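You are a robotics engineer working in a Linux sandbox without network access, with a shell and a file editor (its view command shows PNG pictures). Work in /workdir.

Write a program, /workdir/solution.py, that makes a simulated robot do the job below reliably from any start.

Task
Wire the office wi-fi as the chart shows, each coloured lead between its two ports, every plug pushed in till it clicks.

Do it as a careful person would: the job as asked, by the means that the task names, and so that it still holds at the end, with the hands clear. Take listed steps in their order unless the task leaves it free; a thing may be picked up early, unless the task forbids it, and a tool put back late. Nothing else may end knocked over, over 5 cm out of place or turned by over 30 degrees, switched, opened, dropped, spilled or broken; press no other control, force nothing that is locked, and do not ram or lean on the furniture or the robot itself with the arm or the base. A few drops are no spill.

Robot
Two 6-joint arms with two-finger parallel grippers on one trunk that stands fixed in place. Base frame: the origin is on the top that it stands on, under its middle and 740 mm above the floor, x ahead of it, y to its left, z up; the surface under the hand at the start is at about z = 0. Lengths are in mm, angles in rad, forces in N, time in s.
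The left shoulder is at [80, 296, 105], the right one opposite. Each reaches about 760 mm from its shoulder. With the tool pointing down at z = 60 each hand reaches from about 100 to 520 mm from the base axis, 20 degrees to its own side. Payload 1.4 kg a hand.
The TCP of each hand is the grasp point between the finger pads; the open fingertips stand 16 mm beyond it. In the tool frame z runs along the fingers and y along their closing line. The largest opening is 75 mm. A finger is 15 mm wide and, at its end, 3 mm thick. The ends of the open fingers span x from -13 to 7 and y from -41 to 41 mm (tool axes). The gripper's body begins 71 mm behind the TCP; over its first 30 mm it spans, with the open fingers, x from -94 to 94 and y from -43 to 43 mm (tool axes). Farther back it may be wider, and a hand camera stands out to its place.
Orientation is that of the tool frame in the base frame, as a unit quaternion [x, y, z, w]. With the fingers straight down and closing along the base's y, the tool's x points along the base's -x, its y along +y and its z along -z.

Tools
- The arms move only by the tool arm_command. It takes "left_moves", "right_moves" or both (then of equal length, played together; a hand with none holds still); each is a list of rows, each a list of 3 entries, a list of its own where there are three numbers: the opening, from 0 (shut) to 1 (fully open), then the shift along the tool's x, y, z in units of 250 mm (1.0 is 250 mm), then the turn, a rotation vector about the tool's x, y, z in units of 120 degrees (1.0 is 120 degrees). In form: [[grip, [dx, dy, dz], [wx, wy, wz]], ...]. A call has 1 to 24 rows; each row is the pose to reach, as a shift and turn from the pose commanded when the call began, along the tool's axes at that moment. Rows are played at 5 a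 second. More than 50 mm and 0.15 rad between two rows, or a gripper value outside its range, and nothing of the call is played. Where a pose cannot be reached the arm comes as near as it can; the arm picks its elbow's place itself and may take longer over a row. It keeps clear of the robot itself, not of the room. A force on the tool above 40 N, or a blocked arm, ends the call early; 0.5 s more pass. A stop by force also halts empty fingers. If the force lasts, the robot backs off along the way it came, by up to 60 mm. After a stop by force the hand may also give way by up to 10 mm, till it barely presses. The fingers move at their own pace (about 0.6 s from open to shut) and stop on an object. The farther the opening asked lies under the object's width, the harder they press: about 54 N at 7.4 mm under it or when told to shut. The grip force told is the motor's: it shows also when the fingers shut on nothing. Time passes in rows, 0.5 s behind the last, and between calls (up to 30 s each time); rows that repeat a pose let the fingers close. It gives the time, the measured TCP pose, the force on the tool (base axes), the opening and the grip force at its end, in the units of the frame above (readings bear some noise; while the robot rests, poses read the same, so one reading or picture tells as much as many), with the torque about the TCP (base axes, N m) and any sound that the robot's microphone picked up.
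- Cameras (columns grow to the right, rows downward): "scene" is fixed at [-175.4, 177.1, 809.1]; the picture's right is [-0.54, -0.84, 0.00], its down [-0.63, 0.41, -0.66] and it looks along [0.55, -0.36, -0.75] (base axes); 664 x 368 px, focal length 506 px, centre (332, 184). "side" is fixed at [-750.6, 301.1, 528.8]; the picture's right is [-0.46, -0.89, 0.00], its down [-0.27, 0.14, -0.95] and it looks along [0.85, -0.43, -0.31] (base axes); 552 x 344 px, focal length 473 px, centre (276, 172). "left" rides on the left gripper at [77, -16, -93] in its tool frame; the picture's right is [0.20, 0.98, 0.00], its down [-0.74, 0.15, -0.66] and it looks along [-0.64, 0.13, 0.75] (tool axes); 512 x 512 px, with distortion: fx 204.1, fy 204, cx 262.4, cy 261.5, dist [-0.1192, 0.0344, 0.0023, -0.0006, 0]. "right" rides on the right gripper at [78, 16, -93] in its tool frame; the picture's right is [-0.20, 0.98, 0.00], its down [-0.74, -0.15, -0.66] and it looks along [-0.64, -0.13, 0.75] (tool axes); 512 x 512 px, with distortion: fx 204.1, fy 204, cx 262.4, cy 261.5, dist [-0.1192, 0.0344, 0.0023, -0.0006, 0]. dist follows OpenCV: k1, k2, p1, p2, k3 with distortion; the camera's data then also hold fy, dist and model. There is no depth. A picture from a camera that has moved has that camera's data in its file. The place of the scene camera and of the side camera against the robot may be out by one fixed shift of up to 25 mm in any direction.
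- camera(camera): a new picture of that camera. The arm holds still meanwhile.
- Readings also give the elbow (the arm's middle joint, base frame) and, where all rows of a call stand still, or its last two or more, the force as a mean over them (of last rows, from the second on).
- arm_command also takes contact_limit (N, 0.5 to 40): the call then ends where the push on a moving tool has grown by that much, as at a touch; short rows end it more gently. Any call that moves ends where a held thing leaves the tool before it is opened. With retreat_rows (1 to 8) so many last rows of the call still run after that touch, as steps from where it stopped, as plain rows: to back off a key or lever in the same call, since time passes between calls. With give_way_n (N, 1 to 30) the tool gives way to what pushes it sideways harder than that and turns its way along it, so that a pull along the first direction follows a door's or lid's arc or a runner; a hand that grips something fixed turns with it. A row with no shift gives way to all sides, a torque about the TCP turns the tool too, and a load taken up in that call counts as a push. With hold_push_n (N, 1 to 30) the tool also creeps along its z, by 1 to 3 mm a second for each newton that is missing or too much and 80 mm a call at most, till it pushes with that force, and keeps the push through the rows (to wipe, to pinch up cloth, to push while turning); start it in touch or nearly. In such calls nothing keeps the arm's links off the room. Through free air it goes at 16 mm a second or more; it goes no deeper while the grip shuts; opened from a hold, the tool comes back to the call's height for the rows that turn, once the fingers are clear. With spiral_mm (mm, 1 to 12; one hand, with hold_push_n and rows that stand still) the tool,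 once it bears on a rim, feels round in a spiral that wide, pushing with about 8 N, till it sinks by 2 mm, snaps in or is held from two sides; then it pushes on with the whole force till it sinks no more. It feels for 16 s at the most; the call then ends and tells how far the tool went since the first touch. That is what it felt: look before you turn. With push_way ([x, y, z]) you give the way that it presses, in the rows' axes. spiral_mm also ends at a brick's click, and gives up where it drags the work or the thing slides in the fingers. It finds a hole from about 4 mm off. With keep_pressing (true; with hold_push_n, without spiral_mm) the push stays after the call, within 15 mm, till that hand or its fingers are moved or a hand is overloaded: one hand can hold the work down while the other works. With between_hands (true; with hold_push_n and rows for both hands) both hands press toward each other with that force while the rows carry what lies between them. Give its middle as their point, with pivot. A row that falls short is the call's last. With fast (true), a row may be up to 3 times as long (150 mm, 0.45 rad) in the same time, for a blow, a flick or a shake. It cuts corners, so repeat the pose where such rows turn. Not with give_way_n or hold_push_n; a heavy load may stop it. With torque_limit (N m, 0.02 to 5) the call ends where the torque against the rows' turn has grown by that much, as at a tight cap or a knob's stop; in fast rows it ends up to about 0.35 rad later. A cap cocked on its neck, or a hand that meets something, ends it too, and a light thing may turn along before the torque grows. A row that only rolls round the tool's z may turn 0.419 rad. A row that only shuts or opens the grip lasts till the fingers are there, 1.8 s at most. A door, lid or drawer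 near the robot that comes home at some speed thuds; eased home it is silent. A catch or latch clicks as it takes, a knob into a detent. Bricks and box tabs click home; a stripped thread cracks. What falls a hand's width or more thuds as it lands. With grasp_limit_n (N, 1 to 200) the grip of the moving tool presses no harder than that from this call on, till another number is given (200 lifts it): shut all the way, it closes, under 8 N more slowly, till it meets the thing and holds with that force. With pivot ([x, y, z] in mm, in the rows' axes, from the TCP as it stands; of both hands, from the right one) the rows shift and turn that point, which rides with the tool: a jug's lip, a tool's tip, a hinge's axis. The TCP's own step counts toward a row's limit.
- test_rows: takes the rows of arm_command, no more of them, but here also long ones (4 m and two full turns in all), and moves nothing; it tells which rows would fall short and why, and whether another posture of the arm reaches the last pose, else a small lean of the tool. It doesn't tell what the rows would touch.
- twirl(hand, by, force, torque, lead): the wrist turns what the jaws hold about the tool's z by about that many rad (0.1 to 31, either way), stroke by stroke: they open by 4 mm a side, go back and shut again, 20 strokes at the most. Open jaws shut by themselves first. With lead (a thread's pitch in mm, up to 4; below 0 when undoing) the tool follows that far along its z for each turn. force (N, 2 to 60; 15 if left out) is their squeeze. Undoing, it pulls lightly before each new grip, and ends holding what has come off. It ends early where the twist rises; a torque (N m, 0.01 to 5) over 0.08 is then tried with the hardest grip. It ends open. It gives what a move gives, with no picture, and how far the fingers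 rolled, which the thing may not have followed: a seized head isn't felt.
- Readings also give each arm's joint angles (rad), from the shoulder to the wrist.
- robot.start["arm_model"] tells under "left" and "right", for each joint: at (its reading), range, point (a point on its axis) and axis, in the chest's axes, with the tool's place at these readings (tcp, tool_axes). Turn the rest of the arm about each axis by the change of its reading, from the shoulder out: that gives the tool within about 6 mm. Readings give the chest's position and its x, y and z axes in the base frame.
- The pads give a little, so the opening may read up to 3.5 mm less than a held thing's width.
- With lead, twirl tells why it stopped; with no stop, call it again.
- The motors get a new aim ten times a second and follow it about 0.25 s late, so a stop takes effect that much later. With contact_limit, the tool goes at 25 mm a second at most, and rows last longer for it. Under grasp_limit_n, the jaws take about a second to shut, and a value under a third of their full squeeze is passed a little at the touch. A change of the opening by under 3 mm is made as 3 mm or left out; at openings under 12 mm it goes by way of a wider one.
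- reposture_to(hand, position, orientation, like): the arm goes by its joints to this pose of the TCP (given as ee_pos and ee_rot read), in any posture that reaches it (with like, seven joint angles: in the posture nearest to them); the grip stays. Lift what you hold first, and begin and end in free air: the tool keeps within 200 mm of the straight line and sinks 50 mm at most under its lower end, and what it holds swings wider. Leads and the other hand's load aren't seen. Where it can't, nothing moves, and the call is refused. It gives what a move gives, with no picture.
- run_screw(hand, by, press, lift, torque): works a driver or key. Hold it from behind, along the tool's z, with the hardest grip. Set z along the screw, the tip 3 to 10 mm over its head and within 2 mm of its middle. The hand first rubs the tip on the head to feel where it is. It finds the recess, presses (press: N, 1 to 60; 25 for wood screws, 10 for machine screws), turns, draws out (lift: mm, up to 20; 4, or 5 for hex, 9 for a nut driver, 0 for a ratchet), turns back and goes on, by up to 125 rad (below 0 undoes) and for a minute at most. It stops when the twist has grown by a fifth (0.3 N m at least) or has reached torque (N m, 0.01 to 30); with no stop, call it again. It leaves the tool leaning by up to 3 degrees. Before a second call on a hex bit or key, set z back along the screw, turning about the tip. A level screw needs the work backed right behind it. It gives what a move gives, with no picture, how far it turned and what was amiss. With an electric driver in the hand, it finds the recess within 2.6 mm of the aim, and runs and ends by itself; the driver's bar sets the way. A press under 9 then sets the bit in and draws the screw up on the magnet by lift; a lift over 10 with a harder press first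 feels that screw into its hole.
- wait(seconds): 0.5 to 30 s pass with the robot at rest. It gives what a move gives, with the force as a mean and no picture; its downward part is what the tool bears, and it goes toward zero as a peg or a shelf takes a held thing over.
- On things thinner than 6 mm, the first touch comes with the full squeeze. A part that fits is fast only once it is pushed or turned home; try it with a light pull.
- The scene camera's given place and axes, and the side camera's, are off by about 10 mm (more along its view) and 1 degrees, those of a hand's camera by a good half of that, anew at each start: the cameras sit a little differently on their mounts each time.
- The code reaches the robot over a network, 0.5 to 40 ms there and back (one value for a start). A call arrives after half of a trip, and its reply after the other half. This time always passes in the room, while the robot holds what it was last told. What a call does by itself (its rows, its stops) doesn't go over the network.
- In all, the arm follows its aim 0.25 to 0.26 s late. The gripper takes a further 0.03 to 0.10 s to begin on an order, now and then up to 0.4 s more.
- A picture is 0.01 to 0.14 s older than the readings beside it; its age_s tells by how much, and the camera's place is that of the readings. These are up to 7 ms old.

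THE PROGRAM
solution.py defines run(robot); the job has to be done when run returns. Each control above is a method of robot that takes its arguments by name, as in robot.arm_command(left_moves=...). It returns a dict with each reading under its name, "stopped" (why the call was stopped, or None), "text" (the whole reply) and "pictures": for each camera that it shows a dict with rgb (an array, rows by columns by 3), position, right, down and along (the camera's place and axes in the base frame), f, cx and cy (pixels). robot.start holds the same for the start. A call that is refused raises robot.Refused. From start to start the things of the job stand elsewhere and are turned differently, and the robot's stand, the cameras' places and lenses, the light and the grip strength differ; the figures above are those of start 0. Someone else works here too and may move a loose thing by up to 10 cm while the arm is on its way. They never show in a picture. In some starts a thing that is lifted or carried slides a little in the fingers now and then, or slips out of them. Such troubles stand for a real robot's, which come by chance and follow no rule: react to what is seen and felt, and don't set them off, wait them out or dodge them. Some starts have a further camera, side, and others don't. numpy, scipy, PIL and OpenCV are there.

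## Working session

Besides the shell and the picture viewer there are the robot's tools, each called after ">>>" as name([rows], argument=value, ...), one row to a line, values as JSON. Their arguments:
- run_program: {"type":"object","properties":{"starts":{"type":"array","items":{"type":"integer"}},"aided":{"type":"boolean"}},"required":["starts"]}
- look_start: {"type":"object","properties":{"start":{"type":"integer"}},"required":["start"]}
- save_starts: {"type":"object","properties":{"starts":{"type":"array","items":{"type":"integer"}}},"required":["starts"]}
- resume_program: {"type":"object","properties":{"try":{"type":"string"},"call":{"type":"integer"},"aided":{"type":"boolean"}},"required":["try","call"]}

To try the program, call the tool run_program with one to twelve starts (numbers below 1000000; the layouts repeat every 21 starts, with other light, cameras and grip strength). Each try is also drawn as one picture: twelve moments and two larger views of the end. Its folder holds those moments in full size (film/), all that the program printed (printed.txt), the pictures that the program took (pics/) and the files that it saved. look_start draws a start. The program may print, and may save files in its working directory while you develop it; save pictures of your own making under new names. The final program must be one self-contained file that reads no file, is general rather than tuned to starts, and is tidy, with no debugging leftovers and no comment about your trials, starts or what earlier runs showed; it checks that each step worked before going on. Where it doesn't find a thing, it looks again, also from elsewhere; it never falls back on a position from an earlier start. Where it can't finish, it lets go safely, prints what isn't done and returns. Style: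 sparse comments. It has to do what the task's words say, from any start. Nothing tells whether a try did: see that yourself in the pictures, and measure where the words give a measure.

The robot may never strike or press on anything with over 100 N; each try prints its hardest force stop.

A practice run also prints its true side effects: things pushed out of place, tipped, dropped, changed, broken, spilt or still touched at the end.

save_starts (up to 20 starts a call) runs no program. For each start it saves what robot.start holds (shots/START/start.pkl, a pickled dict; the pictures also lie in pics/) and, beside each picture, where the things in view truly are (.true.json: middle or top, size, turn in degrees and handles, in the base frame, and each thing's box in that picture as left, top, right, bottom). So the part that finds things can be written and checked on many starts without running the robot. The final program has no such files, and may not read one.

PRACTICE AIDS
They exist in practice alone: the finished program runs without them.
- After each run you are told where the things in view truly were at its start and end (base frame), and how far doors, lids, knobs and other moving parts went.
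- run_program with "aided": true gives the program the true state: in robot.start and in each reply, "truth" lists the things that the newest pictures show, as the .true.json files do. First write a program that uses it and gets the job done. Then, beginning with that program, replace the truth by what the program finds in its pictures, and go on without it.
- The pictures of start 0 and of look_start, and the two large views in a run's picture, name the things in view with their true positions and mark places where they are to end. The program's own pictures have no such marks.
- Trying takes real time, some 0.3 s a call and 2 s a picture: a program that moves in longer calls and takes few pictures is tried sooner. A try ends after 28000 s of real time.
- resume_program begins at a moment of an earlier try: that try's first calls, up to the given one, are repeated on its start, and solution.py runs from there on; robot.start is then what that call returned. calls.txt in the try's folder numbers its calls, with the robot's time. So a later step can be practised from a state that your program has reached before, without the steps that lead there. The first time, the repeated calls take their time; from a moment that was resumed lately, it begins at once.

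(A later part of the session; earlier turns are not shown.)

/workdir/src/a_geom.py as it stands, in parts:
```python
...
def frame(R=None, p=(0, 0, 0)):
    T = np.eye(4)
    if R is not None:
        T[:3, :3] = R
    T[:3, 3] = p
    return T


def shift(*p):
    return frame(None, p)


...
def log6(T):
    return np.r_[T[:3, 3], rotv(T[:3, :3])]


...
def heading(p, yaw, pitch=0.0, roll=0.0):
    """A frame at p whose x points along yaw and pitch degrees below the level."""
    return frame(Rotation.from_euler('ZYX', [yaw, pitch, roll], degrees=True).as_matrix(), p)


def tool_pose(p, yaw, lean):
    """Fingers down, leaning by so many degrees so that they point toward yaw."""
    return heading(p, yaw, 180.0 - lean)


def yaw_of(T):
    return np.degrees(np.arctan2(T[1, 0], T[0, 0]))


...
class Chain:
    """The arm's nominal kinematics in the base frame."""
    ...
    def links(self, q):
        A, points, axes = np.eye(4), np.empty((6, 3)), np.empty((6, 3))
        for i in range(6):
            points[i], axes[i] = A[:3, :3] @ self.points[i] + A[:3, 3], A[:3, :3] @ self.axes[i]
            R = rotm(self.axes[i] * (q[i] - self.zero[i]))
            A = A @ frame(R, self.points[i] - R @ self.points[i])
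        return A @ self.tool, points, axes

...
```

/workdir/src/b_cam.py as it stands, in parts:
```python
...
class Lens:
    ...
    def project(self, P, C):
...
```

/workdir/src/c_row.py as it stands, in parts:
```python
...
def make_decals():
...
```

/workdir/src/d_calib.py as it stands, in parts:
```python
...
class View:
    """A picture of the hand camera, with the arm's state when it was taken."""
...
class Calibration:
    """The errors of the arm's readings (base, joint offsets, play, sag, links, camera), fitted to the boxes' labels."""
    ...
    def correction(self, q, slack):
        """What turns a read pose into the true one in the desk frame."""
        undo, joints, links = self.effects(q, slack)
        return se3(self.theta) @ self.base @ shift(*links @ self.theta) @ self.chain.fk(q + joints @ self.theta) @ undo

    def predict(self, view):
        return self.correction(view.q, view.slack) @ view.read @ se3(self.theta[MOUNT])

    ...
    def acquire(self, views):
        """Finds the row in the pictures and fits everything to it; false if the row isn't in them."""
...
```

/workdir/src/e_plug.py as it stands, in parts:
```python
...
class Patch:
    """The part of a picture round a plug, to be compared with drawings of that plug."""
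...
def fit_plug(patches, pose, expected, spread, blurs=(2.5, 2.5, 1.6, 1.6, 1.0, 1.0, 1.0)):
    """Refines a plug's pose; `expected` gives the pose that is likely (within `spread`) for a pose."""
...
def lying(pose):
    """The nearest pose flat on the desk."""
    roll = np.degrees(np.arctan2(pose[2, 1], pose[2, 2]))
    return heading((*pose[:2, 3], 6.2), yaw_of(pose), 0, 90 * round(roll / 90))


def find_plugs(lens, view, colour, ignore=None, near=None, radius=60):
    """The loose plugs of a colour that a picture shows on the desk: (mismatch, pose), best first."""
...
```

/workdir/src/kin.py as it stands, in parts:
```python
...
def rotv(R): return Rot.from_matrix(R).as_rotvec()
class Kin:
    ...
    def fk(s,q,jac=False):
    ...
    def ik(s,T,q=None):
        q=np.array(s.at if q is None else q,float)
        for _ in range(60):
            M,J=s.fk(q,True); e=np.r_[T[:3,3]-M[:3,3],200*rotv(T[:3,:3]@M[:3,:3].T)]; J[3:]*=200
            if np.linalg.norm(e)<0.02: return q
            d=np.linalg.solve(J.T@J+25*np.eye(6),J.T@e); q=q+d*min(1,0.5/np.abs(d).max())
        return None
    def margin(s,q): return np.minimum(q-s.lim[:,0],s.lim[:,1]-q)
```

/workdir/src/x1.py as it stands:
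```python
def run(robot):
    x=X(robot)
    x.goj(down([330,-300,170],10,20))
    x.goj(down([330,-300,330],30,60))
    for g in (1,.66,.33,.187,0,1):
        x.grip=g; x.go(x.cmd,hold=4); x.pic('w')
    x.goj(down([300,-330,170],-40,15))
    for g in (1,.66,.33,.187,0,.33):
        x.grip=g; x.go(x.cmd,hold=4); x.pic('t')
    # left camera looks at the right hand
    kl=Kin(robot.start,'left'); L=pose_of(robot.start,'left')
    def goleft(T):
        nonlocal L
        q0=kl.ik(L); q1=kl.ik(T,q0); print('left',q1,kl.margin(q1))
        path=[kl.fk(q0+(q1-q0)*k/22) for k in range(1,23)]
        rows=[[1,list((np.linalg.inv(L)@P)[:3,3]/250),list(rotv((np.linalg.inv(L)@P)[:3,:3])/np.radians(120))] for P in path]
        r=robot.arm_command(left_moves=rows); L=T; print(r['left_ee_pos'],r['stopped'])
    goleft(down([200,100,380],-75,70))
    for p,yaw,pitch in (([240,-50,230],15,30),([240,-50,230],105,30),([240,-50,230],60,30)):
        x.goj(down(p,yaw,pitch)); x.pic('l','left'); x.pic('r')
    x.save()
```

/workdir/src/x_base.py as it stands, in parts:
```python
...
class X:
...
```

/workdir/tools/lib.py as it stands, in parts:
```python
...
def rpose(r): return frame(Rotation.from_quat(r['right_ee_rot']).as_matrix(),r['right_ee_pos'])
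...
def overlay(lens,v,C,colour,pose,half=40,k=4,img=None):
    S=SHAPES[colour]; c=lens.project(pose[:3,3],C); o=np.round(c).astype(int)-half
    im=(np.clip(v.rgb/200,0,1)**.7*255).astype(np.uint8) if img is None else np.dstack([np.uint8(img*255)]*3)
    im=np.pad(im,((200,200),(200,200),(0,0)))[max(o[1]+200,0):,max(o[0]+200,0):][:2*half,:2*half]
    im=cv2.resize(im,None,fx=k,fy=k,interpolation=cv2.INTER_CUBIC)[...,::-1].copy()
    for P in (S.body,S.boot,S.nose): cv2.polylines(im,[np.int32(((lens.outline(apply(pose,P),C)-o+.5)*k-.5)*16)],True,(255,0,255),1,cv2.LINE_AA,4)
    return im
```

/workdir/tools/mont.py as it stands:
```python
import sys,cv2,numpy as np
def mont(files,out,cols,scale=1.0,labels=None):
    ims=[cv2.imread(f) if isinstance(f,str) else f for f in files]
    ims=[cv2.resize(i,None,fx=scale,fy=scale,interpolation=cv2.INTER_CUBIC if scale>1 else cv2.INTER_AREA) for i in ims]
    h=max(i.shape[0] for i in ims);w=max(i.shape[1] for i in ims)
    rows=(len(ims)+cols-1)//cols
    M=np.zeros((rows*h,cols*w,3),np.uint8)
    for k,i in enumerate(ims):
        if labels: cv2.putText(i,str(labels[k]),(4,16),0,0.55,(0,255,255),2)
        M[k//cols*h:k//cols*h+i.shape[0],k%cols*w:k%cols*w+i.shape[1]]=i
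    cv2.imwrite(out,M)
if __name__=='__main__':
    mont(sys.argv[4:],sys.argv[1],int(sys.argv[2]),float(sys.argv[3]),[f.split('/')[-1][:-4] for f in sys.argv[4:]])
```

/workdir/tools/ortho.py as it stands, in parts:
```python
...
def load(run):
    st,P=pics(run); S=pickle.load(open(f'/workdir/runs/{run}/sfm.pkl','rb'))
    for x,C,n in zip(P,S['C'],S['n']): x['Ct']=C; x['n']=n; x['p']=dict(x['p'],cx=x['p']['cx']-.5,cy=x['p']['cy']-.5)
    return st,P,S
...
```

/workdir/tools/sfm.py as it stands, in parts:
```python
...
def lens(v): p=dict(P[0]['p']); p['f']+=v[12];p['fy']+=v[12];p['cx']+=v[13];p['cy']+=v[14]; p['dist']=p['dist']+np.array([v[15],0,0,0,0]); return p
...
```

```bash
cd /workdir; mkdir -p old; mv src/kin.py src/x1.py src/x_base.py old/; rm -f view/PP.pkl
cat > src/f_arm.py <<'EOF'
# ---------------------------------------------------------------- the arm

FULL_OPENING = 75.0


def pose_of(v):
    """The tool's pose for (x, y, z, yaw, lean, tilt); tilt rolls it about the level line that it leans along."""
    return heading(v[:3], v[3], 0, v[5]) @ heading((0, 0, 0), 0, 180.0 - v[4])


def numbers_of(T):
    closing = T[:3, 1]
    lean = np.degrees(np.arctan2(-T[2, 0], -T[2, 2]))
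    return np.r_[T[:3, 3], np.degrees(np.arctan2(-closing[0], closing[1])), lean, np.degrees(np.arcsin(closing[2]))]


class Arm:
    """Plays paths on the right arm, and keeps track of its command and of the play in its joints."""

    def __init__(self, robot):
        self.robot, self.chain = robot, Chain(robot.start)
        self.slack, self.opening = np.zeros(6), FULL_OPENING
        self.read(robot.start)
        self.aim = self.pose

    def read(self, reply):
        self.pose = frame(Rotation.from_quat(reply['right_ee_rot']).as_matrix(), reply['right_ee_pos'])
        self.q = np.array(reply['right_joint angles'])[self.chain.used]
        self.width, self.force = reply['right_width'], np.array(reply['right_force'])

    def play(self, path, opening=None, **options):
        """Moves through poses as the arm reads them; true if it got to the end."""
        openings = np.broadcast_to(self.opening if opening is None else opening, len(path))
        self.opening, self.heard = openings[-1], ''
        for first in range(0, len(path), 24):
            part = path[first:first + 24]
            steps = [log6(inv(self.aim) @ T) for T in part]
            rows = [[float(w / FULL_OPENING), (d[:3] / 250).tolist(), (d[3:] / np.radians(120)).tolist()]
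                    for w, d in zip(openings[first:], steps)]
            reply = self.robot.arm_command(right_moves=rows, **options)
            before = self.q
            self.read(reply)
            self.heard += reply['text']
            arrived = not reply['stopped'] and 'out of reach' not in reply['text']
            earlier = self.chain.ik(part[-3], self.q) if arrived and len(part) > 3 else None
            for q in [self.q] if earlier is None else [earlier, self.q]:
                self.slack = np.clip(self.slack + (q - before) / (2 * PLAY + 0.001), -1, 1)
                before = q
            self.aim = part[-1] if arrived and 'hold_push_n' not in options else self.pose
            if not arrived:
                return False
        return True

    def line(self, T, step=30.0, turn=0.12, start=None):
        start = self.aim if start is None else start
        d = log6(inv(start) @ T)
        n = int(np.ceil(max(norm(d[:3]) / step, norm(d[3:]) / turn, 1e-3)))
        return [start @ se3(d * k / n) for k in range(1, n + 1)]

    def picture(self):
        return View(self.robot.camera(camera='right')['pictures']['right'], self.q, self.slack, self.width)
EOF
cat > src/z_dev.py <<'EOF'
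import pickle, time, os
np.set_printoptions(suppress=True, precision=2, linewidth=200)
UU = np.array([1, 1, 1, 57.3, 57.3, 57.3])
LOG, NOTES = [], open('notes.txt', 'w')
def note(*a):
    print(f'[{len(LOG)}]', *a, file=NOTES, flush=True)
class Spy:
    def __init__(s, robot):
        s.robot, s.start, s.Refused = robot, robot.start, robot.Refused
    def __getattr__(s, name):
        def call(**kw):
            r = getattr(s.robot, name)(**kw)
            LOG.append((name, kw, {k: r[k] for k in r if k != 'pictures'}))
            if name != 'camera':
                extra = [l for l in r['text'].split('\n') if l and not l.startswith(('left_', 'right_', 'chest', 'clock', 'right joints', 'left joints'))]
                note(' ', name[:3], len(kw.get('right_moves', [])), {k: (np.round(v, 2).tolist()) for k, v in kw.items() if k != 'right_moves'} or '', 't', r.get('clock'), 'F', r.get('right_force'), 'w', r.get('right_width'), r.get('right_finger_force'), r['stopped'] or '', *extra)
            return r
        return call
EOF
cat > src/x_exp.py <<'EOF'
def ts(t, s, z): return np.array([(t + s) * .7071, (s - t) * .7071, z])
class Exp:
    def __init__(s, robot):
        s.arm = Arm(robot); s.chain = s.arm.chain; s.lens = Lens(robot.start['pictures']['right'])
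        V, M = [], []
        s.goj(tool_pose((330, -300, 170), 10, 20))
        for t, ss, z, yaw, lean in [(560,70,150,45,35),(450,10,160,20,15),(350,80,130,70,35),(280,20,160,45,10),(180,80,140,40,35)]:
            s.goj(tool_pose(ts(t, ss, z), yaw, lean)); V.append(s.arm.picture()); M.append(inv(s.arm.pose) @ V[-1].read)
        s.cal = Calibration(s.chain, s.lens, M[0] @ se3(np.mean([log6(inv(M[0]) @ m) for m in M], 0)))
        note('acquire', s.cal.acquire(V), [len(v.points) for v in V], log6(inv(se3(s.cal.theta) @ s.cal.base)) * UU)
        s.V = V; s.found = {c: [] for c in CHART}
        for v in V:
            for c in CHART:
                for m, p in find_plugs(s.lens, v, c):
                    if all(norm(p[:2, 3] - o[:2, 3]) > 10 for o in s.found[c]): s.found[c].append(p)
        note({c: [np.r_[p[:3, 3], yaw_of(p)] for p in s.found[c]] for c in CHART})
    def goj(s, T, **kw):
        q0 = s.chain.ik(s.arm.aim, s.arm.q); q1 = s.chain.ik(T, q0)
        for n in range(1, 100):
            path = [s.chain.fk(q0 + (q1 - q0) * k / n) for k in range(n + 1)]
            if all(norm(a[:3, 3] - b[:3, 3]) < 40 and norm(rotv(a[:3, :3].T @ b[:3, :3])) < 0.14 for a, b in zip(path, path[1:])): break
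        return s.arm.play(path[1:], **kw)
    def toread(s, T, slack=None):
        q = s.arm.q
        for _ in range(3):
            R = inv(s.cal.correction(q, s.arm.slack if slack is None else slack)) @ T; q = s.chain.ik(R, q)
        if s.chain.margin(q) < .02: note('MARGIN', q)
        return R
    def tool(s): return s.cal.correction(s.arm.q, s.arm.slack) @ s.arm.pose
    def go(s, T, step=30, hold=0, **kw):
        p = s.arm.line(s.toread(T), step); ok = s.arm.play(p + p[-1:] * hold, **kw)
        note('    at', numbers_of(s.tool()), 'err', numbers_of(s.tool()) - numbers_of(T)); return ok
    def look(s):
        v = s.arm.picture(); p = s.cal.predict(v); s.cal.add(v); s.V.append(v)
        note('    look', len(s.V) - 1, len(v.points), 'tool', numbers_of(v.tool), 'dev', numbers_of(v.tool) - numbers_of(p @ inv(s.cal.mount))); return v
    def save(s):
        for v in s.V: v.tints = {}; v.rgb = v.rgb.astype(np.uint8); v.grey = None
        pickle.dump((LOG, s.cal.__dict__ | {'views': None, 'chain': s.chain.__dict__, 'lens': None, 'decals': None}, [v.__dict__ for v in s.V], getattr(s, 'extra', None)), open('log.pkl', 'wb'))
def run(robot):
    e = Exp(Spy(robot)); e.extra = X = []
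    try:
        for c, near, port in (('yellow', (-140, -59), -200), ('yellow', (-112, -69), -27)):
            P = min(e.found[c], key=lambda p: norm(p[:2, 3] - near))
            G = tool_pose((-9, 0, 12.5), 0, 33)
            e.go(shift(0, 0, 90) @ P @ G, opening=30)
            v = e.look(); f = find_plugs(e.lens, v, c, near=P[:2, 3], radius=80); note(f and [(m, p[:3, 3], yaw_of(p)) for m, p in f])
            P = min((p for m, p in f), key=lambda p: norm(p[:2, 3] - P[:2, 3])); P = lying(P)
            e.go(shift(0, 0, 25) @ P @ G); v2 = e.look()
            P = fit_plug([Patch(e.lens, w, w.C, c, P, 8) for w in (v, v2)], P, lying, LYING_SPREAD); note('plug', P[:3, 3], Rotation.from_matrix(P[:3, :3]).as_euler('ZYX', degrees=True))
            P = lying(P)
            e.go(P @ G, step=8); e.look()
            e.arm.play([e.arm.aim] * 2, 0); v = e.look(); H = inv(v.tool) @ P; H[1, 3] = 0
            n = numbers_of(inv(H)); n[[1, 3, 5]] = 0; G = pose_of(n); note('G', n); X.append((len(e.V) - 1, G))
            e.go(shift(0, 0, 45) @ P @ G, step=15); e.look()
            home = heading((port, -13, PORT_Z), 90)
            e.go(shift(0, -45, 0) @ home @ G, step=15); e.look()
            T = shift(0, -19, 0) @ home @ G
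            e.go(T, step=8); v = e.look()
            for k in range(4):
                off = inv(v.tool) @ T
                e.arm.play([e.arm.aim @ off] * 2); v = e.look(); note('   miss', numbers_of(v.tool) - numbers_of(T))
            way = inv(G)[:3, 0]
            for k in range(6):
                ok = e.arm.play([e.arm.aim @ shift(*way * 2), e.arm.aim @ shift(*way * 4)]); note('   plug at', (e.tool() @ inv(G))[:3, 3])
                if not ok or 'click' in e.arm.heard: break
            e.look()
            if 'click' not in e.arm.heard:
                e.arm.play([e.arm.aim] * 10, hold_push_n=25, push_way=way.tolist(), spiral_mm=3); note('   plug at', (e.tool() @ inv(G))[:3, 3]); e.look()
            e.arm.play([e.arm.aim] * 2, 28); e.look()
            e.go(shift(0, -25, 50) @ e.tool(), step=15); e.look()
            e.go(shift(0, -30, 30) @ e.tool(), step=30); e.look()
    finally:
        e.save()
EOF
cat > tools/build.sh <<'EOF'
#!/bin/bash
# usage: build.sh [extra files...]  -> solution.py from src/[a-v]_*.py + extras
cd /workdir/src; cat [a-v]_*.py "$@" > ../solution.py; python -m py_compile ../solution.py && echo built $(wc -l < ../solution.py)
EOF
chmod +x tools/build.sh; tools/build.sh z_dev.py x_exp.py; cd tools; python -c "
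from lib import *
v=np.array([1,2,3,200,33,12.]); print(numbers_of(pose_of(v)), np.abs(pose_of([1,2,3,200,33,0])-tool_pose((1,2,3),200,33)).max())"
```

```text
built 863
[   1.    2.    3. -160.   33.   12.] 1.1102230246251565e-16
```

>>> run_program(starts=[0])

```text
start 0: the program ran to its end; ended at 111 s after 85 calls; force stops 0; side effects: none; picture: runs/006_start0/film.png
truly, at the start (base frame, mm): red lead middle [160.0, -60.0, 4.0]; red plug middle [162.0, -197.0, 6.0], turned -173.0 degrees; red plug middle [200.0, -191.0, 6.0], turned -170.0 degrees; yellow lead middle [118.0, -87.0, 5.0]; yellow plug middle [241.0, -104.0, 7.0], turned -91.0 degrees; yellow plug middle [228.0, -77.0, 6.0], turned -104.0 degrees; blue lead middle [488.0, -296.0, 3.0]; blue plug middle [394.0, -252.0, 6.0], turned 80.0 degrees; blue plug middle [400.0, -214.0, 6.0], turned 80.0 degrees; green lead middle [337.0, -316.0, 3.0]; green plug middle [279.0, -189.0, 6.0], turned 17.0 degrees; green plug middle [315.0, -178.0, 6.0], turned 17.0 degrees; wiring chart middle [519.0, 33.0, 163.0], turned -42.0 degrees
truly, at the end (base frame, mm): red lead middle [148.0, -69.0, 4.0]; red plug middle [173.0, -205.0, 6.0], turned -167.0 degrees; red plug middle [203.0, -193.0, 6.0], turned -163.0 degrees; yellow lead middle [178.0, -138.0, 7.0]; yellow plug middle [325.0, -137.0, 7.0], turned -78.0 degrees; yellow plug middle [183.0, 6.0, 7.0], turned -21.0 degrees; blue lead middle [488.0, -296.0, 3.0]; blue plug middle [394.0, -252.0, 6.0], turned 80.0 degrees; blue plug middle [400.0, -214.0, 6.0], turned 80.0 degrees; green lead middle [337.0, -316.0, 3.0]; green plug middle [279.0, -189.0, 6.0], turned 17.0 degrees; green plug middle [315.0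, -178.0, 6.0], turned 17.0 degrees; wiring chart middle [519.0, 33.0, 163.0], turned -42.0 degrees
```

```bash
cd /workdir/runs/006_start0; cat notes.txt | cut -c1-330
```

```text
[1]   arm 4  t 1.4 F [1.1, 0.9, 1.1] w 75.0 0.1 
[2]   arm 5  t 3.0 F [-1.6, 2.0, -0.5] w 75.0 0.1 
[4]   arm 5  t 4.6 F [1.7, -0.7, -0.1] w 75.0 0.0 
[6]   arm 7  t 6.6 F [2.1, -0.1, 1.4] w 75.0 0.1 
[8]   arm 5  t 8.1 F [0.2, -0.8, -0.9] w 75.0 0.1 
[10]   arm 4  t 9.5 F [0.9, -0.9, 0.4] w 75.0 0.1 
[11] acquire True [12, 9, 10, 12, 14] [ 364.58 -132.81   -5.77   -0.6     1.6   -44.69]
[11] {'red': [array([ -79.33, -159.01,    5.12,  -36.5 ]), array([-100.21, -190.13,    6.55,  -37.47])], 'yellow': [array([-114.04,  -70.45,    8.25, -153.94]), array([-139.68,  -59.27,    6.75,   34.72])], 'blue': [array([  79.24,  -30.36,    4.53, -157.88]), array([ 100.7 ,  -61.63,    4.11, -153.08])], 'green': [array([ -5.74
[12]   arm 8  t 21.1 F [-0.4, -1.4, 0.0] w 30.2 0.0 
[12]     at [-148.77  -64.37  109.9    35.13   27.92    2.19] err [-2.86 -0.28 -0.08  0.58 -0.05  0.31]
[13]     look 5 4 tool [-148.9   -64.49  109.71   35.08   27.87    2.25] dev [-0.43 -0.11 -0.16  0.08  0.06 -0.01]
[13] [(np.float64(0.0024154976413627957), array([-111.59,  -68.87,    5.54]), np.float64(45.46597485116988)), (np.float64(0.003842690644557538), array([-140.36,  -59.06,    6.04]), np.float64(31.051563845718473))]
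[14]   arm 3  t 22.6 F [0.7, 1.0, 1.1] w 30.2 0.1 
[14]     at [-146.49  -62.68   46.24   30.64   32.64    0.36] err [ 1.59  1.03  2.54 -0.41 -0.36  0.36]
[15]     look 6 3 tool [-146.15  -63.53   46.19   30.58   32.76    0.42] dev [ 0.15 -0.75 -0.11 -0.02 -0.02  0.05]
[15] plug [-140.19  -59.26    6.13] [29.88  1.49  0.45]
[16]   arm 4  t 24.1 F [0.1, -0.4, 0.0] w 30.2 0.0 
[16]     at [-148.43  -63.01   20.2    30.1    32.82   -0.06] err [-0.44  0.74  1.5   0.22 -0.18 -0.06]
[17]     look 7 3 tool [-148.46  -63.64   20.07   30.08   32.91   -0.02] dev [ 0.18 -0.3  -0.07 -0.01  0.01  0.07]
[18]   arm 2  t 25.3 F [0.7, -0.6, 1.2] w 12.8 54.3 
[19]     look 8 2 tool [-148.52  -63.     19.79   30.05   32.92    0.13] dev [-0.12  0.02 -0.06  0.02  0.    0.02]
[19] G [-9.08  0.   13.59  0.   32.92  0.  ]
[20]   arm 4  t 26.8 F [0.8, 0.5, -1.1] w 12.8 53.7 
[20]     at [-148.12  -65.46   61.42   29.86   32.78   -0.37] err [-0.06 -1.68 -3.38 -0.03 -0.13 -0.37]
[21]     look 9 3 tool [-147.94  -65.39   61.55   29.97   32.82   -0.23] dev [-0.09  0.2   0.11  0.01 -0.    0.06]
[22]   arm 9  t 29.2 F [0.4, 1.8, -0.3] w 12.8 55.0 
[22]     at [-198.24  -67.11   51.38   89.22   32.91   -0.33] err [ 1.76 -0.03 -0.21 -0.78 -0.01 -0.33]
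[23]     look 10 10 tool [-198.01  -68.02   51.44   89.21   32.79   -0.31] dev [ 0.13 -0.89 -0.    0.07 -0.1   0.03]
[24]   arm 4  t 30.6 F [-0.6, -0.1, 0.0] w 12.8 54.5 
[24]     at [-201.11  -45.17   50.23   90.02   32.65    0.08] err [-1.11 -4.09 -1.36  0.02 -0.27  0.08]
[25]     look 11 10 tool [-200.82  -45.61   50.41   90.06   32.54    0.11] dev [ 0.28 -0.15 -0.02  0.06 -0.13  0.03]
[26]   arm 2  t 31.7 F [-0.4, 1.0, -0.4] w 12.8 54.1 
[27]     look 12 9 tool [-199.76  -39.96   52.15   90.09   32.66    0.13] dev [-0.19 -0.02 -0.    0.06 -0.06  0.07]
[27]    miss [ 0.24  1.12  0.56  0.09 -0.26  0.13]
[28]   arm 2  t 32.8 F [0.8, 1.4, 0.1] w 12.8 53.5 
[29]     look 13 9 tool [-198.88  -39.24   52.33   89.88   32.84   -0.21] dev [ 1.27  0.3   0.07 -0.18 -0.03 -0.1 ]
[29]    miss [ 1.12  1.84  0.74 -0.12 -0.08 -0.21]
[30]   arm 2  t 33.8 F [0.2, 0.8, 0.0] w 12.8 53.5 
[31]     look 14 9 tool [-199.96  -40.25   51.27   89.95   32.79   -0.24] dev [ 0.4  -0.1  -0.26 -0.05 -0.07 -0.04]
[31]    miss [ 0.04  0.83 -0.32 -0.05 -0.13 -0.24]
[32]   arm 2  t 34.9 F [-0.4, 1.3, -0.9] w 12.8 53.8 
[33]     look 15 9 tool [-200.54  -41.35   51.98   90.1    33.21    0.15] dev [-0.38 -0.41  0.22  0.06 -0.   -0.02]
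[33]    miss [-0.54 -0.28  0.39  0.1   0.29  0.15]
[34]   arm 2  t 35.9 F [0.6, -0.6, 0.5] w 12.8 53.8 
[34]    plug at [-200.52  -30.4    36.94]
[35]   arm 2  t 36.9 F [-1.8, -0.9, 1.0] w 12.8 53.8 
[35]    plug at [-201.35  -27.13   36.95]
[36]   arm 2  t 37.8 F [-2.4, -1.3, -0.9] w 12.8 54.5 
[36]    plug at [-201.49  -26.68   34.66]
[37]   arm 2  t 38.8 F [-4.1, -4.7, -0.5] w 12.8 53.6 
[37]    plug at [-200.94  -26.56   33.39]
[38]   arm 2  t 39.8 F [-3.8, -3.5, -1.0] w 12.8 53.8 
[38]    plug at [-200.93  -26.6    32.1 ]
[39]   arm 2  t 40.7 F [-3.1, -3.3, -0.6] w 12.8 53.6 
[39]    plug at [-200.6   -26.44   29.31]
[40]     look 16 8 tool [-200.96  -35.7    43.47   90.88   29.66   -0.2 ] dev [-0.46 -0.79 -0.23  0.14 -0.1  -0.02]
[41]   arm 10 {'hold_push_n': 25, 'push_way': [-0.84, 0.0, 0.54], 'spiral_mm': 3} t 58.0 F [-11.2, -8.5, 7.6] w 12.8 53.9  the right tool went since the first touch: [2.1, 3.2, 0.7]
[41]    plug at [-201.15  -23.54   28.04]
[42]     look 17 7 tool [-201.25  -29.48   43.1    92.     16.27   -0.51] dev [-0.25 -1.12 -0.27  0.09 -0.08 -0.  ]
[43]   arm 2  t 59.2 F [-12.3, -8.9, 4.8] w 27.5 0.1 
[44]     look 18 9 tool [-207.4   -29.85   43.3    92.68   16.29    0.74] dev [-1.32 -0.81 -0.35  0.21 -0.06 -0.04]
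[45]   arm 4  t 60.7 F [-0.4, 0.8, -1.9] w 27.8 0.1 
[45]     at [-205.66   -2.16   97.71   91.     30.43    1.2 ] err [ 0.42 52.41  3.93 -1.46 14.09  0.54]
[46]     look 19 9 tool [-204.81   -3.81   96.58   91.     30.35    1.19] dev [ 0.38 -3.03 -1.78 -0.04 -0.44 -0.18]
[47]   arm 3  t 62.0 F [-0.4, 0.1, -0.3] w 27.8 0.0 
[47]     at [-204.92   19.14  142.15   89.71   47.2     2.33] err [ 0.55 52.45 15.06 -1.34 16.87  1.17]
[48]     look 20 6 tool [-205.78   19.9   143.12   89.75   47.53    2.52] dev [-1.01  1.06  0.8   0.05  0.28  0.15]
[48] MARGIN [ 0.65  0.12  1.76  1.54  1.11 -2.23]
[49]   arm 17  t 66.1 F [0.1, -0.3, 0.0] w 30.8 0.0  right hand out of reach, approached as far as the arm can: row 17 (row 17: joint 6 at its end (1 is at the shoulder); short by 7.0 mm and 0.122 rad)
[49]     at [-117.52  -12.33  116.97 -160.72   25.18  -19.37] err [-11.19  55.06   5.74  -6.94  -4.49 -16.49]
[50]     look 21 0 tool [-117.44  -13.02  117.05 -160.65   25.27  -19.36] dev [ 0.   -0.06  0.09  0.01 -0.01 -0.02]
[50] [(np.float64(0.0065061268419391765), array([-116.31,  -71.53,    5.11]), np.float64(53.57763307658704))]
[51]   arm 22  t 71.4 F [0.0, -0.6, -0.8] w 30.8 0.0 
[51]     at [-119.06  -78.89   43.52   53.36   32.87   -0.06] err [ 2.59 -0.11 -0.18 -0.22 -0.13 -0.06]
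[52]     look 22 4 tool [-119.32  -79.32   43.15   53.45   32.77   -0.05] dev [-0.19 -0.46 -0.46 -0.   -0.06 -0.08]
[52] plug [-115.89  -70.39    6.1 ] [53.13  0.53  1.86]
[53]   arm 4  t 72.9 F [0.3, 0.5, -0.5] w 30.8 0.1 
[53]     at [-121.38  -75.51   20.46   53.3    32.76    0.08] err [-0.08  2.07  1.76  0.16 -0.24  0.08]
[54]     look 23 4 tool [-120.39  -76.24   20.32   53.21   32.64    0.  ] dev [ 0.62 -0.57 -0.24 -0.14 -0.05 -0.02]
[55]   arm 2  t 74.2 F [0.3, 0.6, 0.2] w 12.8 54.0 
[56]     look 24 2 tool [-120.28  -76.77   19.58   53.31   32.75   -0.29] dev [ 0.37 -0.2  -0.31 -0.06 -0.04 -0.03]
[56] G [-7.74  0.   13.37  0.   32.75  0.  ]
[57]   arm 4  t 75.6 F [-1.2, -0.8, -2.1] w 12.8 53.8 
[57]     at [-120.62  -77.04   62.91   53.     32.5    -0.33] err [-0.09 -0.46 -1.66 -0.14 -0.25 -0.33]
[58]     look 25 2 tool [-120.69  -77.24   63.06   53.06   32.5    -0.4 ] dev [-0.01 -0.02 -0.05  0.   -0.01  0.  ]
[59]   arm 7  t 77.7 F [-0.3, 0.6, -0.7] w 12.8 53.7 
[59]     at [-28.95 -66.99  51.24  89.63  32.41  -0.1 ] err [-1.95 -1.26 -0.14 -0.37 -0.34 -0.1 ]
[60]     look 26 9 tool [-29.08 -67.93  51.42  89.55  32.39  -0.03] dev [-0.05 -0.54  0.2  -0.1   0.   -0.04]
[61]   arm 4  t 79.2 F [-3.1, -1.8, -1.5] w 12.8 54.2 
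[61]     at [-25.34 -42.62  50.92  89.48  32.44   0.11] err [ 1.66 -2.88 -0.46 -0.52 -0.31  0.11]
[62]     look 27 9 tool [-25.04 -43.03  51.28  89.41  32.44   0.11] dev [ 0.13 -0.54  0.08 -0.08 -0.01 -0.01]
[63]   arm 2  t 80.3 F [-0.8, -1.4, -1.7] w 12.8 54.0 
[64]     look 28 10 tool [-27.31 -38.83  51.39  89.81  32.62  -0.01] dev [ 0.19  0.3  -0.03 -0.09 -0.01 -0.02]
[64]    miss [-0.31  0.9   0.02 -0.19 -0.13 -0.01]
[65]   arm 2  t 81.5 F [-2.1, 1.0, -1.2] w 12.8 53.8 
[66]     look 29 10 tool [-27.99 -38.57  51.47  90.24  32.78   0.15] dev [-0.51  0.04  0.33  0.04  0.02 -0.1 ]
[66]    miss [-0.99  1.17  0.1   0.24  0.03  0.15]
[67]   arm 2  t 82.6 F [0.9, 1.0, -0.7] w 12.8 53.9 
[68]     look 30 10 tool [-27.34 -38.64  51.52  90.21  32.71  -0.01] dev [-0.6   0.24  0.29  0.1   0.03 -0.  ]
[68]    miss [-0.34  1.1   0.14  0.21 -0.04 -0.01]
[69]   arm 2  t 83.7 F [0.6, 0.6, -0.2] w 12.8 53.8 
[70]     look 31 10 tool [-26.97 -38.72  51.53  90.26  32.7   -0.09] dev [-0.44  0.19  0.23  0.06  0.03 -0.01]
[70]    miss [ 0.03  1.02  0.15  0.26 -0.05 -0.09]
[71]   arm 2  t 84.9 F [-0.8, 0.5, -0.3] w 12.8 53.7 
[71]    plug at [-25.81 -28.58  38.82]
[72]   arm 2  t 85.8 F [-2.9, -1.4, 0.3] w 12.8 54.1 
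[72]    plug at [-26.13 -27.67  37.42]
[73]   arm 2  t 86.7 F [-4.1, -2.8, 1.7] w 12.8 54.6 
[73]    plug at [-26.58 -27.56  37.66]
[74]   arm 2  t 87.7 F [-5.5, -3.6, 3.5] w 12.8 54.1 
[74]    plug at [-26.94 -27.48  37.85]
[75]   arm 2  t 88.6 F [-5.1, -5.1, 4.6] w 12.8 54.1 
[75]    plug at [-26.99 -27.42  38.36]
[76]   arm 2  t 89.5 F [-7.3, -6.3, 6.7] w 12.8 53.2 
[76]    plug at [-27.28 -27.16  38.58]
[77]     look 32 10 tool [-26.61 -35.23  52.4   89.24  29.7    0.49] dev [ 0.56 -0.74  0.01 -0.12 -0.05 -0.03]
[78]   arm 10 {'hold_push_n': 25, 'push_way': [-0.84, 0.0, 0.54], 'spiral_mm': 3} t 106.4 F [-12.5, -4.4, 2.0] w 12.8 54.2  the right tool went since the first touch: [3.9, 1.1, 4.4]
[78]    plug at [-25.85 -25.64  42.37]
[79]     look 33 9 tool [-24.5  -31.1   56.75  88.83  17.28   8.07] dev [-1.07 -1.71 -0.37  0.16 -0.17  0.33]
[80]   arm 2  t 107.7 F [-12.4, -4.1, 3.2] w 27.2 0.0 
[81]     look 34 11 tool [-24.55 -23.68  58.21  89.46  19.18   8.13] dev [-1.17 -0.97  0.08  0.22 -0.07  0.35]
[82]   arm 4  t 109.3 F [2.6, 2.0, 1.2] w 27.8 0.1 
[82]     at [ -2.59   4.02 120.02  90.65  33.79   0.92] err [21.24 52.02 11.87  1.42 14.53 -6.98]
[83]     look 35 11 tool [ -2.21   3.23 120.07  90.55  33.82   0.9 ] dev [-0.28 -1.25 -0.43 -0.14 -0.2   0.02]
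[84]   arm 3  t 110.8 F [3.0, 1.6, 2.0] w 27.8 0.0 
[84]     at [ 12.39  16.52 170.95  90.29  48.82  -6.3 ] err [15.03 42.81 20.98 -0.35 15.09 -7.21]
[85]     look 36 8 tool [ 14.24  16.39 170.84  90.01  48.89  -6.33] dev [ 1.68 -0.01 -0.27 -0.29 -0.04 -0.09]
```

View /workdir/runs/006_start0/film.png

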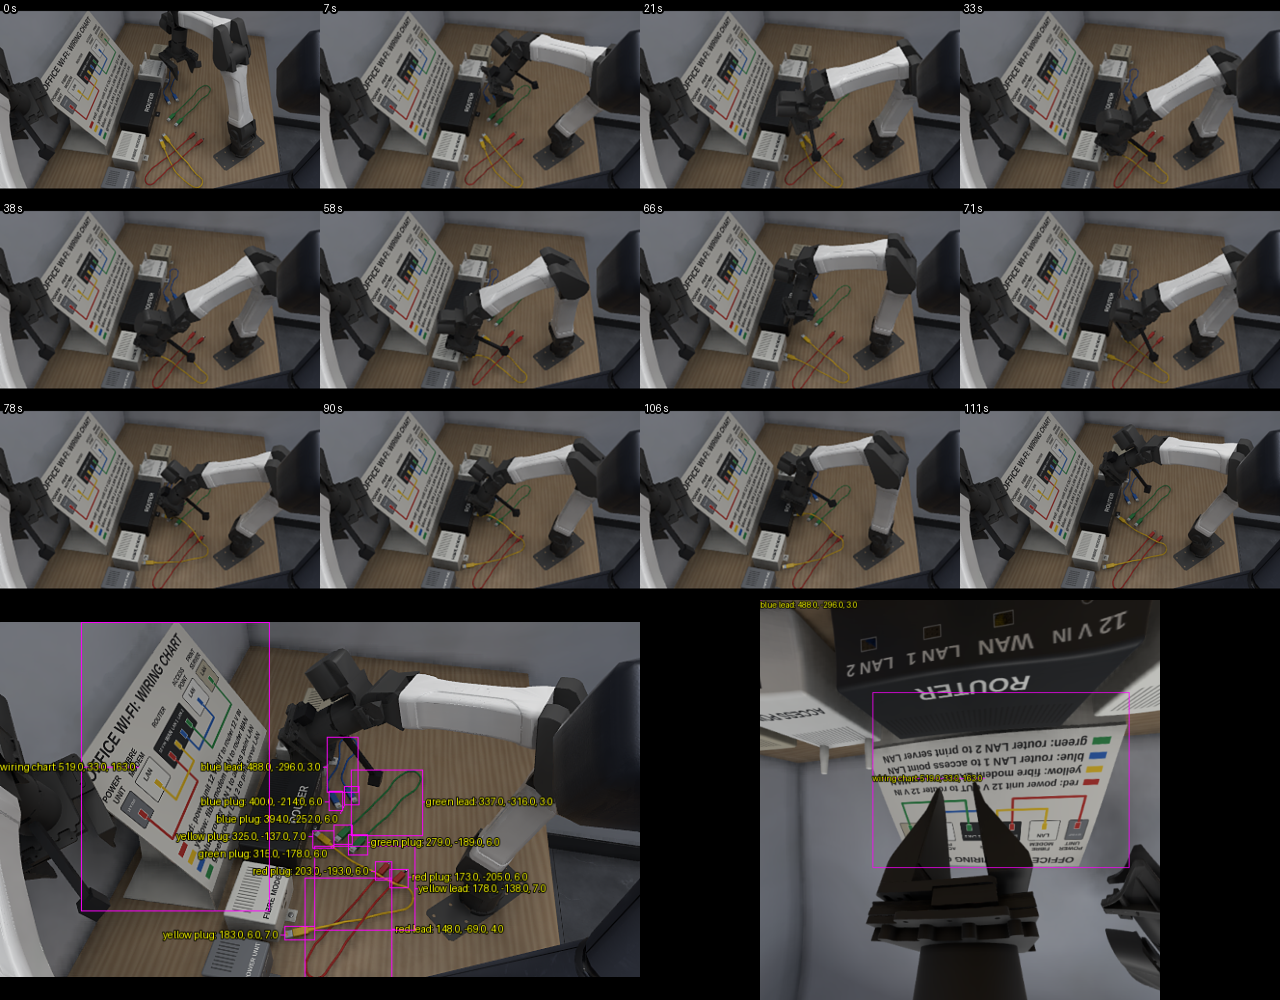

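```bash
cd /workdir; cat >> tools/lib.py <<'EOF'
def loadrun(run):
    LOG,cd,vs,extra=pickle.load(open(f'/workdir/runs/{run}/log.pkl','rb')); V=[]
    st=pickle.load(open('/workdir/shots/0/start.pkl','rb')); import json,glob
    j=json.load(open(sorted(glob.glob(f'/workdir/runs/{run}/pics/*_right.json'))[0])); j['rgb']=np.zeros((512,512,3)); lens=Lens(j)
    for d in vs:
        v=View.__new__(View); v.__dict__=d; v.rgb=v.rgb.astype(np.float32); v.grey=v.rgb.mean(2); V.append(v)
    cal=Calibration.__new__(Calibration); cal.__dict__=cd; ch=Chain.__new__(Chain); ch.__dict__=cd['chain']; cal.chain=ch; cal.lens=lens; cal.decals=make_decals(); cal.views=V
    return LOG,cal,V,extra
EOF
cat runs/006_start0/pics/000_right.json; cd tools; cat > t1.py <<'EOF'
from lib import *
LOG,cal,V,X=loadrun('006_start0'); ims=[]
for i,g in ((8,0),(9,0),(15,0),(16,0),(24,1),(25,1),(31,1),(32,1),(33,1)):
    v=V[i]; P=v.tool@inv(X[g][1]); im=overlay(cal.lens,v,v.C,'yellow',P,half=35,k=6)
    c=cal.lens.project(P[:3,3],v.C); o=np.round(c).astype(int)-35
    if i in(15,16,31,32,33):
        x=-200 if g==0 else -27
        Q=np.array([[x+a,0,PORT_Z+b] for a,b in((-6.6,-4.6),(6.6,-4.6),(6.6,4.6),(-6.6,4.6))])
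        cv2.polylines(im,[np.int32(((cal.lens.project(Q,v.C)-o+.5)*6-.5)*16)],True,(255,255,0),1,cv2.LINE_AA,4)
    ims.append(im[::-1,::-1].copy())
mont(ims,'../view/m0.png',3,1,[8,9,15,16,24,25,31,32,33])
EOF
python t1.py
```

```text
{"position": [323.4, -281.2, 214.1], "right": [0.2012, 0.9796, -0.0045], "down": [0.7611, -0.1534, 0.6303], "along": [0.6168, -0.1302, -0.7764], "f": 204.1, "cx": 262.4, "cy": 261.5, "fy": 204.0, "dist": [-0.1192, 0.0344, 0.0023, -0.0006, 0], "model": "radial", "age_s": 0.084}
```

View /workdir/view/m0.png

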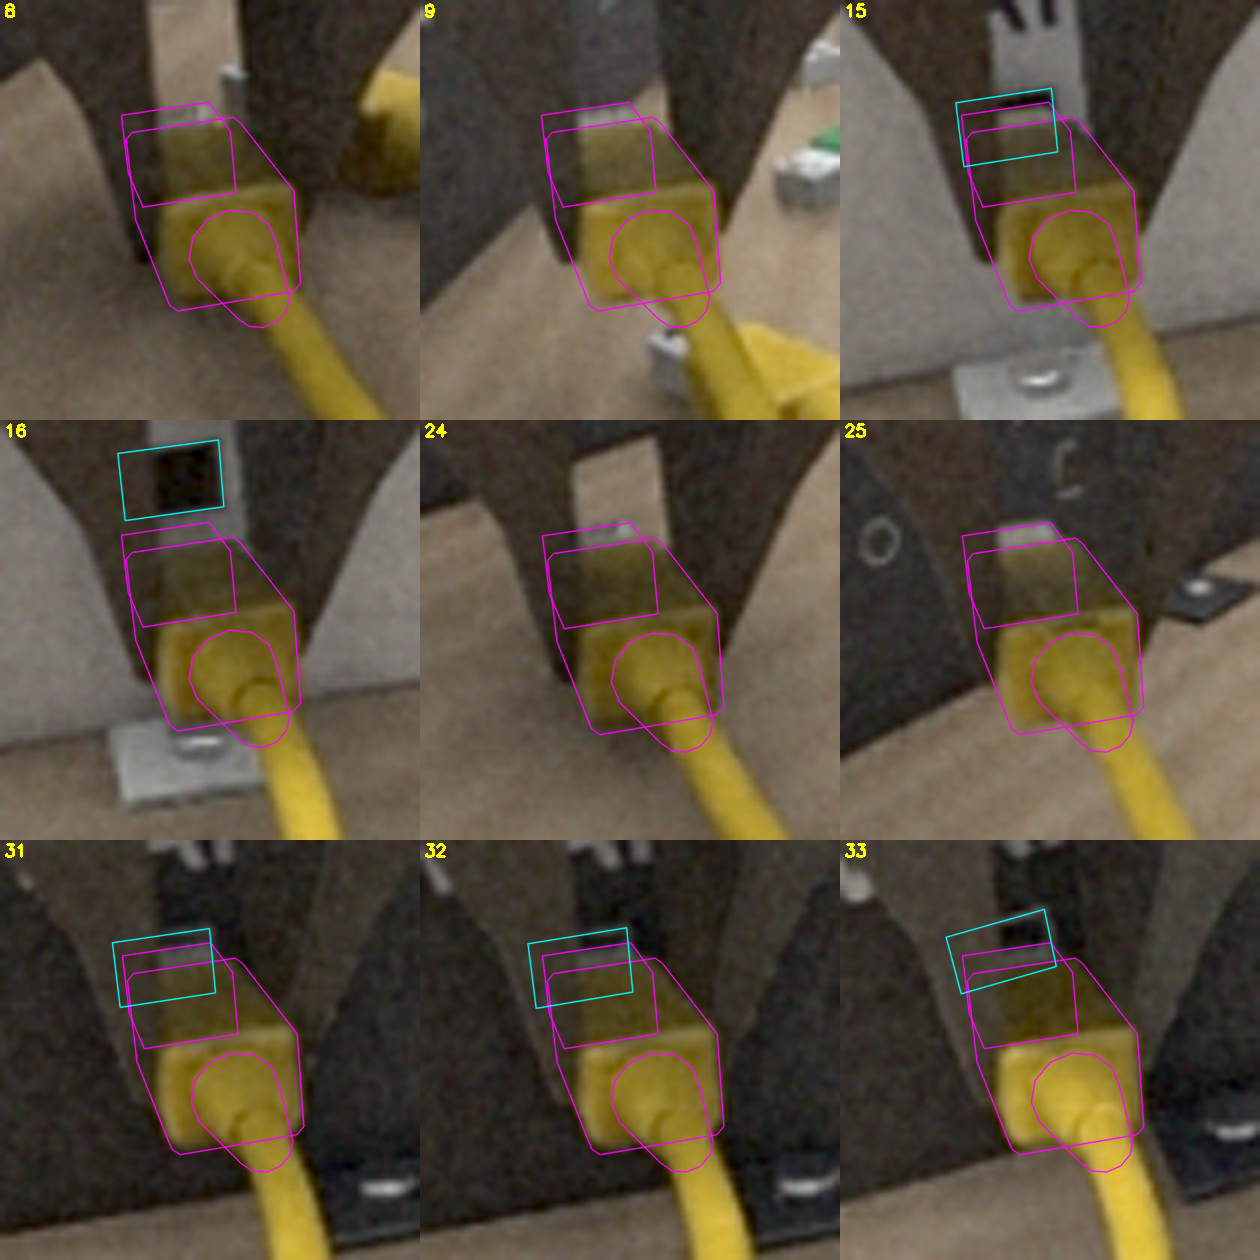

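```bash
cd /workdir/tools; cat > t2.py <<'EOF'
from lib import *
LOG,cal,V,X=loadrun('006_start0'); ch=cal.chain
st=pickle.load(open('/workdir/shots/0/start.pkl','rb')); aim=rpose(st); qp=ch.ik(aim,ch.zero); qmp=qp
print([l for l in LOG[0][2]['text'].split('\n')])
A=[];B=[]
for i,(n,kw,r) in enumerate(LOG[:41]):
    if n!='arm_command' or 'hold_push_n' in kw: continue
    P=[aim@se3(np.r_[np.array(w[1])*250,np.array(w[2])*np.radians(120)]) for w in kw['right_moves']]; aim=P[-1]
    q=np.array(r['right_joint angles'])[ch.used]; M=rpose(r); qm=ch.ik(M,q); qc=ch.ik(aim,q)
    T,p,ax=ch.links(qm); J=np.vstack([np.cross(ax,T[:3,3]-p).T/1000,ax.T]); tau=J.T@np.r_[r['right_force'],r['right_torque']]
    print(i+1,'dq',np.round((qc-qp)*1e3).astype(int),'e',np.round((qc-q)*1e3,1),'tau',tau, 'ik-q',np.round((qm-q)*1e3,1)); qp=qc
    A.append(qc-q);B.append(tau)
A=np.array(A);B=np.array(B)
for j in range(6): c=np.polyfit(A[:,j],B[:,j],1); print(j,c,np.std(B[:,j]-np.polyval(c,A[:,j])))
EOF
python t2.py
```

```text
['clock: 1.4', 'left_ee_pos: [300.3, 242.5, 293.4]', 'left_ee_rot: [0.0, 0.969, -0.063, 0.238]', 'left_force: [-0.1, 0.0, -0.2]', 'left_torque: [0.03, 0.05, -0.01]', 'left_width: 75.0', 'left_finger_force: 0.2', 'left_joint angles: [0.175, -0.171, 0.0, 1.297, 1.52, 1.531, 0.185]', 'left_elbow: [34.9, 304.0, 364.9]', 'right_ee_pos: [330.9, -300.3, 169.0]', 'right_ee_rot: [-0.084, 0.982, 0.014, 0.17]', 'right_force: [1.1, 0.9, 1.1]', 'right_torque: [0.0, 0.02, -0.02]', 'right_width: 75.0', 'right_finger_force: 0.1', 'right_joint angles: [-0.009, -0.138, 0.0, 1.775, 1.166, 1.511, -0.171]', 'right_elbow: [44.0, -299.9, 367.0]', "right joints allow a turn about the tool's z of: [2.443, -1.92]", 'chest position: [-0.0, -0.1, 104.9]', 'chest axes: [[1.0, 0.0, 0.0], [0.0, 1.0, 0.0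], [0.0, 0.0, 1.0]]']
1 dq [ -18 -610  497 -265  -61 -181] e [-1.1 -8.2  3.3  0.  -3.  -2.7] tau [ 0.22 -0.19 -0.51 -0.29 -0.15  0.05] ik-q [-0.5  0.  -0.7  1.6  0.6  0.9]
2 dq [-242  369 -264 -103 -454 -772] e [-0.7  0.5 -6.  -0.1 -1.7 -1.9] tau [ 0.65  0.12  0.62  0.53 -0.21  0.15] ik-q [-0.4 -0.8  0.3  1.4  0.2 -3.1]
4 dq [ 209 -308  239  168  418  567] e [ 2.8 -5.4  1.5  5.7  5.9  4.7] tau [-0.14  0.08 -0.37 -0.46  0.09 -0.08] ik-q [ 0.6 -1.5  0.1  1.4  1.8 -0.6]
6 dq [ 277 -179  319 -265 -400 -513] e [ 4.4 -5.9  9.  -6.5 -1.4 -0.6] tau [-0.28 -0.25 -0.86 -0.51  0.08 -0.04] ik-q [-0.   1.2 -1.7  1.2 -0.3 -2.4]
8 dq [ 428  -24 -158  377  478  771] e [ 2.   2.2 -7.7  7.   3.4  5.4] tau [-0.08  0.11  0.26  0.05  0.1  -0.09] ik-q [-0.3 -0.4 -1.5  1.7 -0.   1.7]
10 dq [ 520 -117  235 -499  291  528] e [ 5.9 -5.1 11.3 -5.5  9.7  1.5] tau [-0.26 -0.07  0.01  0.12  0.18 -0.11] ik-q [-0.9  0.2  0.1  1.8 -1.3 -1.1]
12 dq [-113  283 -158  225  176  833] e [-1.5  3.6 -3.8  4.5  4.6  0.7] tau [-0.07 -0.05  0.32  0.3   0.04 -0.11] ik-q [ 1.4  1.1 -1.   0.3  1.7 -0.2]
14 dq [  70   96  190 -209  114  137] e [ 4.6  5.   5.8 -3.9  5.1  1.6] tau [ 0.02 -0.29 -0.62 -0.26  0.04  0.01] ik-q [-0.6 -0.5  0.7 -0.3 -2.7 -2.3]
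16 dq [  9  51  56 -92   3  27] e [ 0.8 -0.9  6.3 -5.3  4.6  3.6] tau [-0.06  0.03  0.12  0.08  0.05 -0.04] ik-q [-0.7 -1.  -0.7  0.3 -0.2 -2.4]
18 dq [0 0 0 0 0 0] e [ 0.8 -0.9  6.3 -2.3  4.7  3.6] tau [-0.26 -0.28 -0.21  0.04  0.23 -0.02] ik-q [-0.6  0.5 -1.   2.   1.6 -0.4]
20 dq [  -6  -64 -132  194   -4   -7] e [ 2.1 -1.3 -9.4  5.1  0.8  1. ] tau [-0.1   0.19 -0.01 -0.22 -0.    0.06] ik-q [ 0.8  1.5 -1.2  1.4 -0.2  2.3]
22 dq [   64  -194   257  -490  -346 -1000] e [-3.6 -1.3 -0.5 -3.3 -9.9 -8.5] tau [ 0.08 -0.01 -0.46 -0.39 -0.04  0.07] ik-q [-0.8 -0.  -0.5 -0.3 -1.1 -0.5]
24 dq [-36  99 -76 -31 -21 -37] e [ -3.1   6.5 -10.6  -1.5  -2.4  -8.4] tau [ 0.14 -0.01  0.08  0.05 -0.07  0.02] ik-q [-1.3 -0.7 -0.7  1.5 -1.3 -0.2]
26 dq [ -7   9 -11  -6   1  -7] e [ 2.1  1.8 -3.2 -7.1  4.3 -3.5] tau [ 0.23  0.11 -0.08 -0.11 -0.16  0.07] ik-q [-0.4 -0.5 -1.2  1.1  1.4  1.1]
28 dq [ 5 -5  8 -6  7  4] e [  4.4  -3.2   5.  -10.7   2.2  -1.6] tau [-0.02 -0.05 -0.47 -0.31  0.02 -0.01] ik-q [ 0.8 -0.3 -1.3  1.6 -2.  -1.2]
30 dq [ 5 -6  9 -5 -1  4] e [  2.   -9.3   8.  -12.7  -0.8  -1. ] tau [ 0.07  0.01 -0.2  -0.13 -0.03 -0.01] ik-q [ 1.1 -0.9 -1.4 -0.  -0.8 -0.4]
32 dq [-1 -6  5 -3 -3  0] e [ 1.4 -1.8  3.5 -6.4 -0.  -0.7] tau [ 0.3   0.24 -0.   -0.13 -0.17  0.04] ik-q [ 0.2  0.9 -0.5  0.6 -1.2  0.9]
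34 dq [ -6  14 -12  -3  -3  -5] e [-2.6  4.7 -9.  -2.4 -3.2 -5.9] tau [-0.26 -0.12 -0.05  0.04  0.18 -0.05] ik-q [ 0.3  1.2 -1.5  1.3 -0.2  0.8]
35 dq [ -6  14 -13  -3  -3  -5] e [-1.5  5.1 -9.6 -3.1  0.7 -5.9] tau [ 0.39 -0.25  0.12  0.22 -0.17  0.02] ik-q [ 1.4 -0.5 -0.8 -0.   2.2  0.9]
36 dq [ -6  14 -13  -2  -3  -5] e [ -6.2   5.5 -13.5 -12.5   0.6  -5.8] tau [ 0.47  0.29  0.88  0.48 -0.22  0.05] ik-q [-0.1  1.6 -1.9  1.3  0.3  1.2]
37 dq [ -6  14 -13  -2  -3  -5] e [ -4.7   5.8 -12.5 -28.7   8.6  -5.5] tau [ 0.43  0.38  1.96  1.31 -0.23  0.05] ik-q [ 0.  -0.6  1.2 -1.3  0.  -1.3]
38 dq [ -5  14 -13  -2  -3  -5] e [ -6.1   8.1 -15.7 -41.5  13.7  -4.1] tau [ 0.57  0.49  1.76  1.11 -0.25 -0.  ] ik-q [ 0.3  1.2 -1.8  1.9  0.6  2. ]
39 dq [ -5  14 -13  -2  -3  -4] e [ -9.3   4.3 -17.1 -55.1  12.8  -7.6] tau [ 0.42  0.43  1.57  1.04 -0.25  0.01] ik-q [ 0.3  0.8 -0.4 -1.1  0.2  0.8]
0 [-45.49   0.09] 0.21563099900745974
1 [16.2   0.03] 0.20507271637903857
2 [-64.48   0.  ] 0.4785743498681431
3 [-24.16  -0.08] 0.33214546138640066
4 [-3.12 -0.03] 0.14488308200920594
5 [-7.85 -0.01] 0.054513122723933445
```

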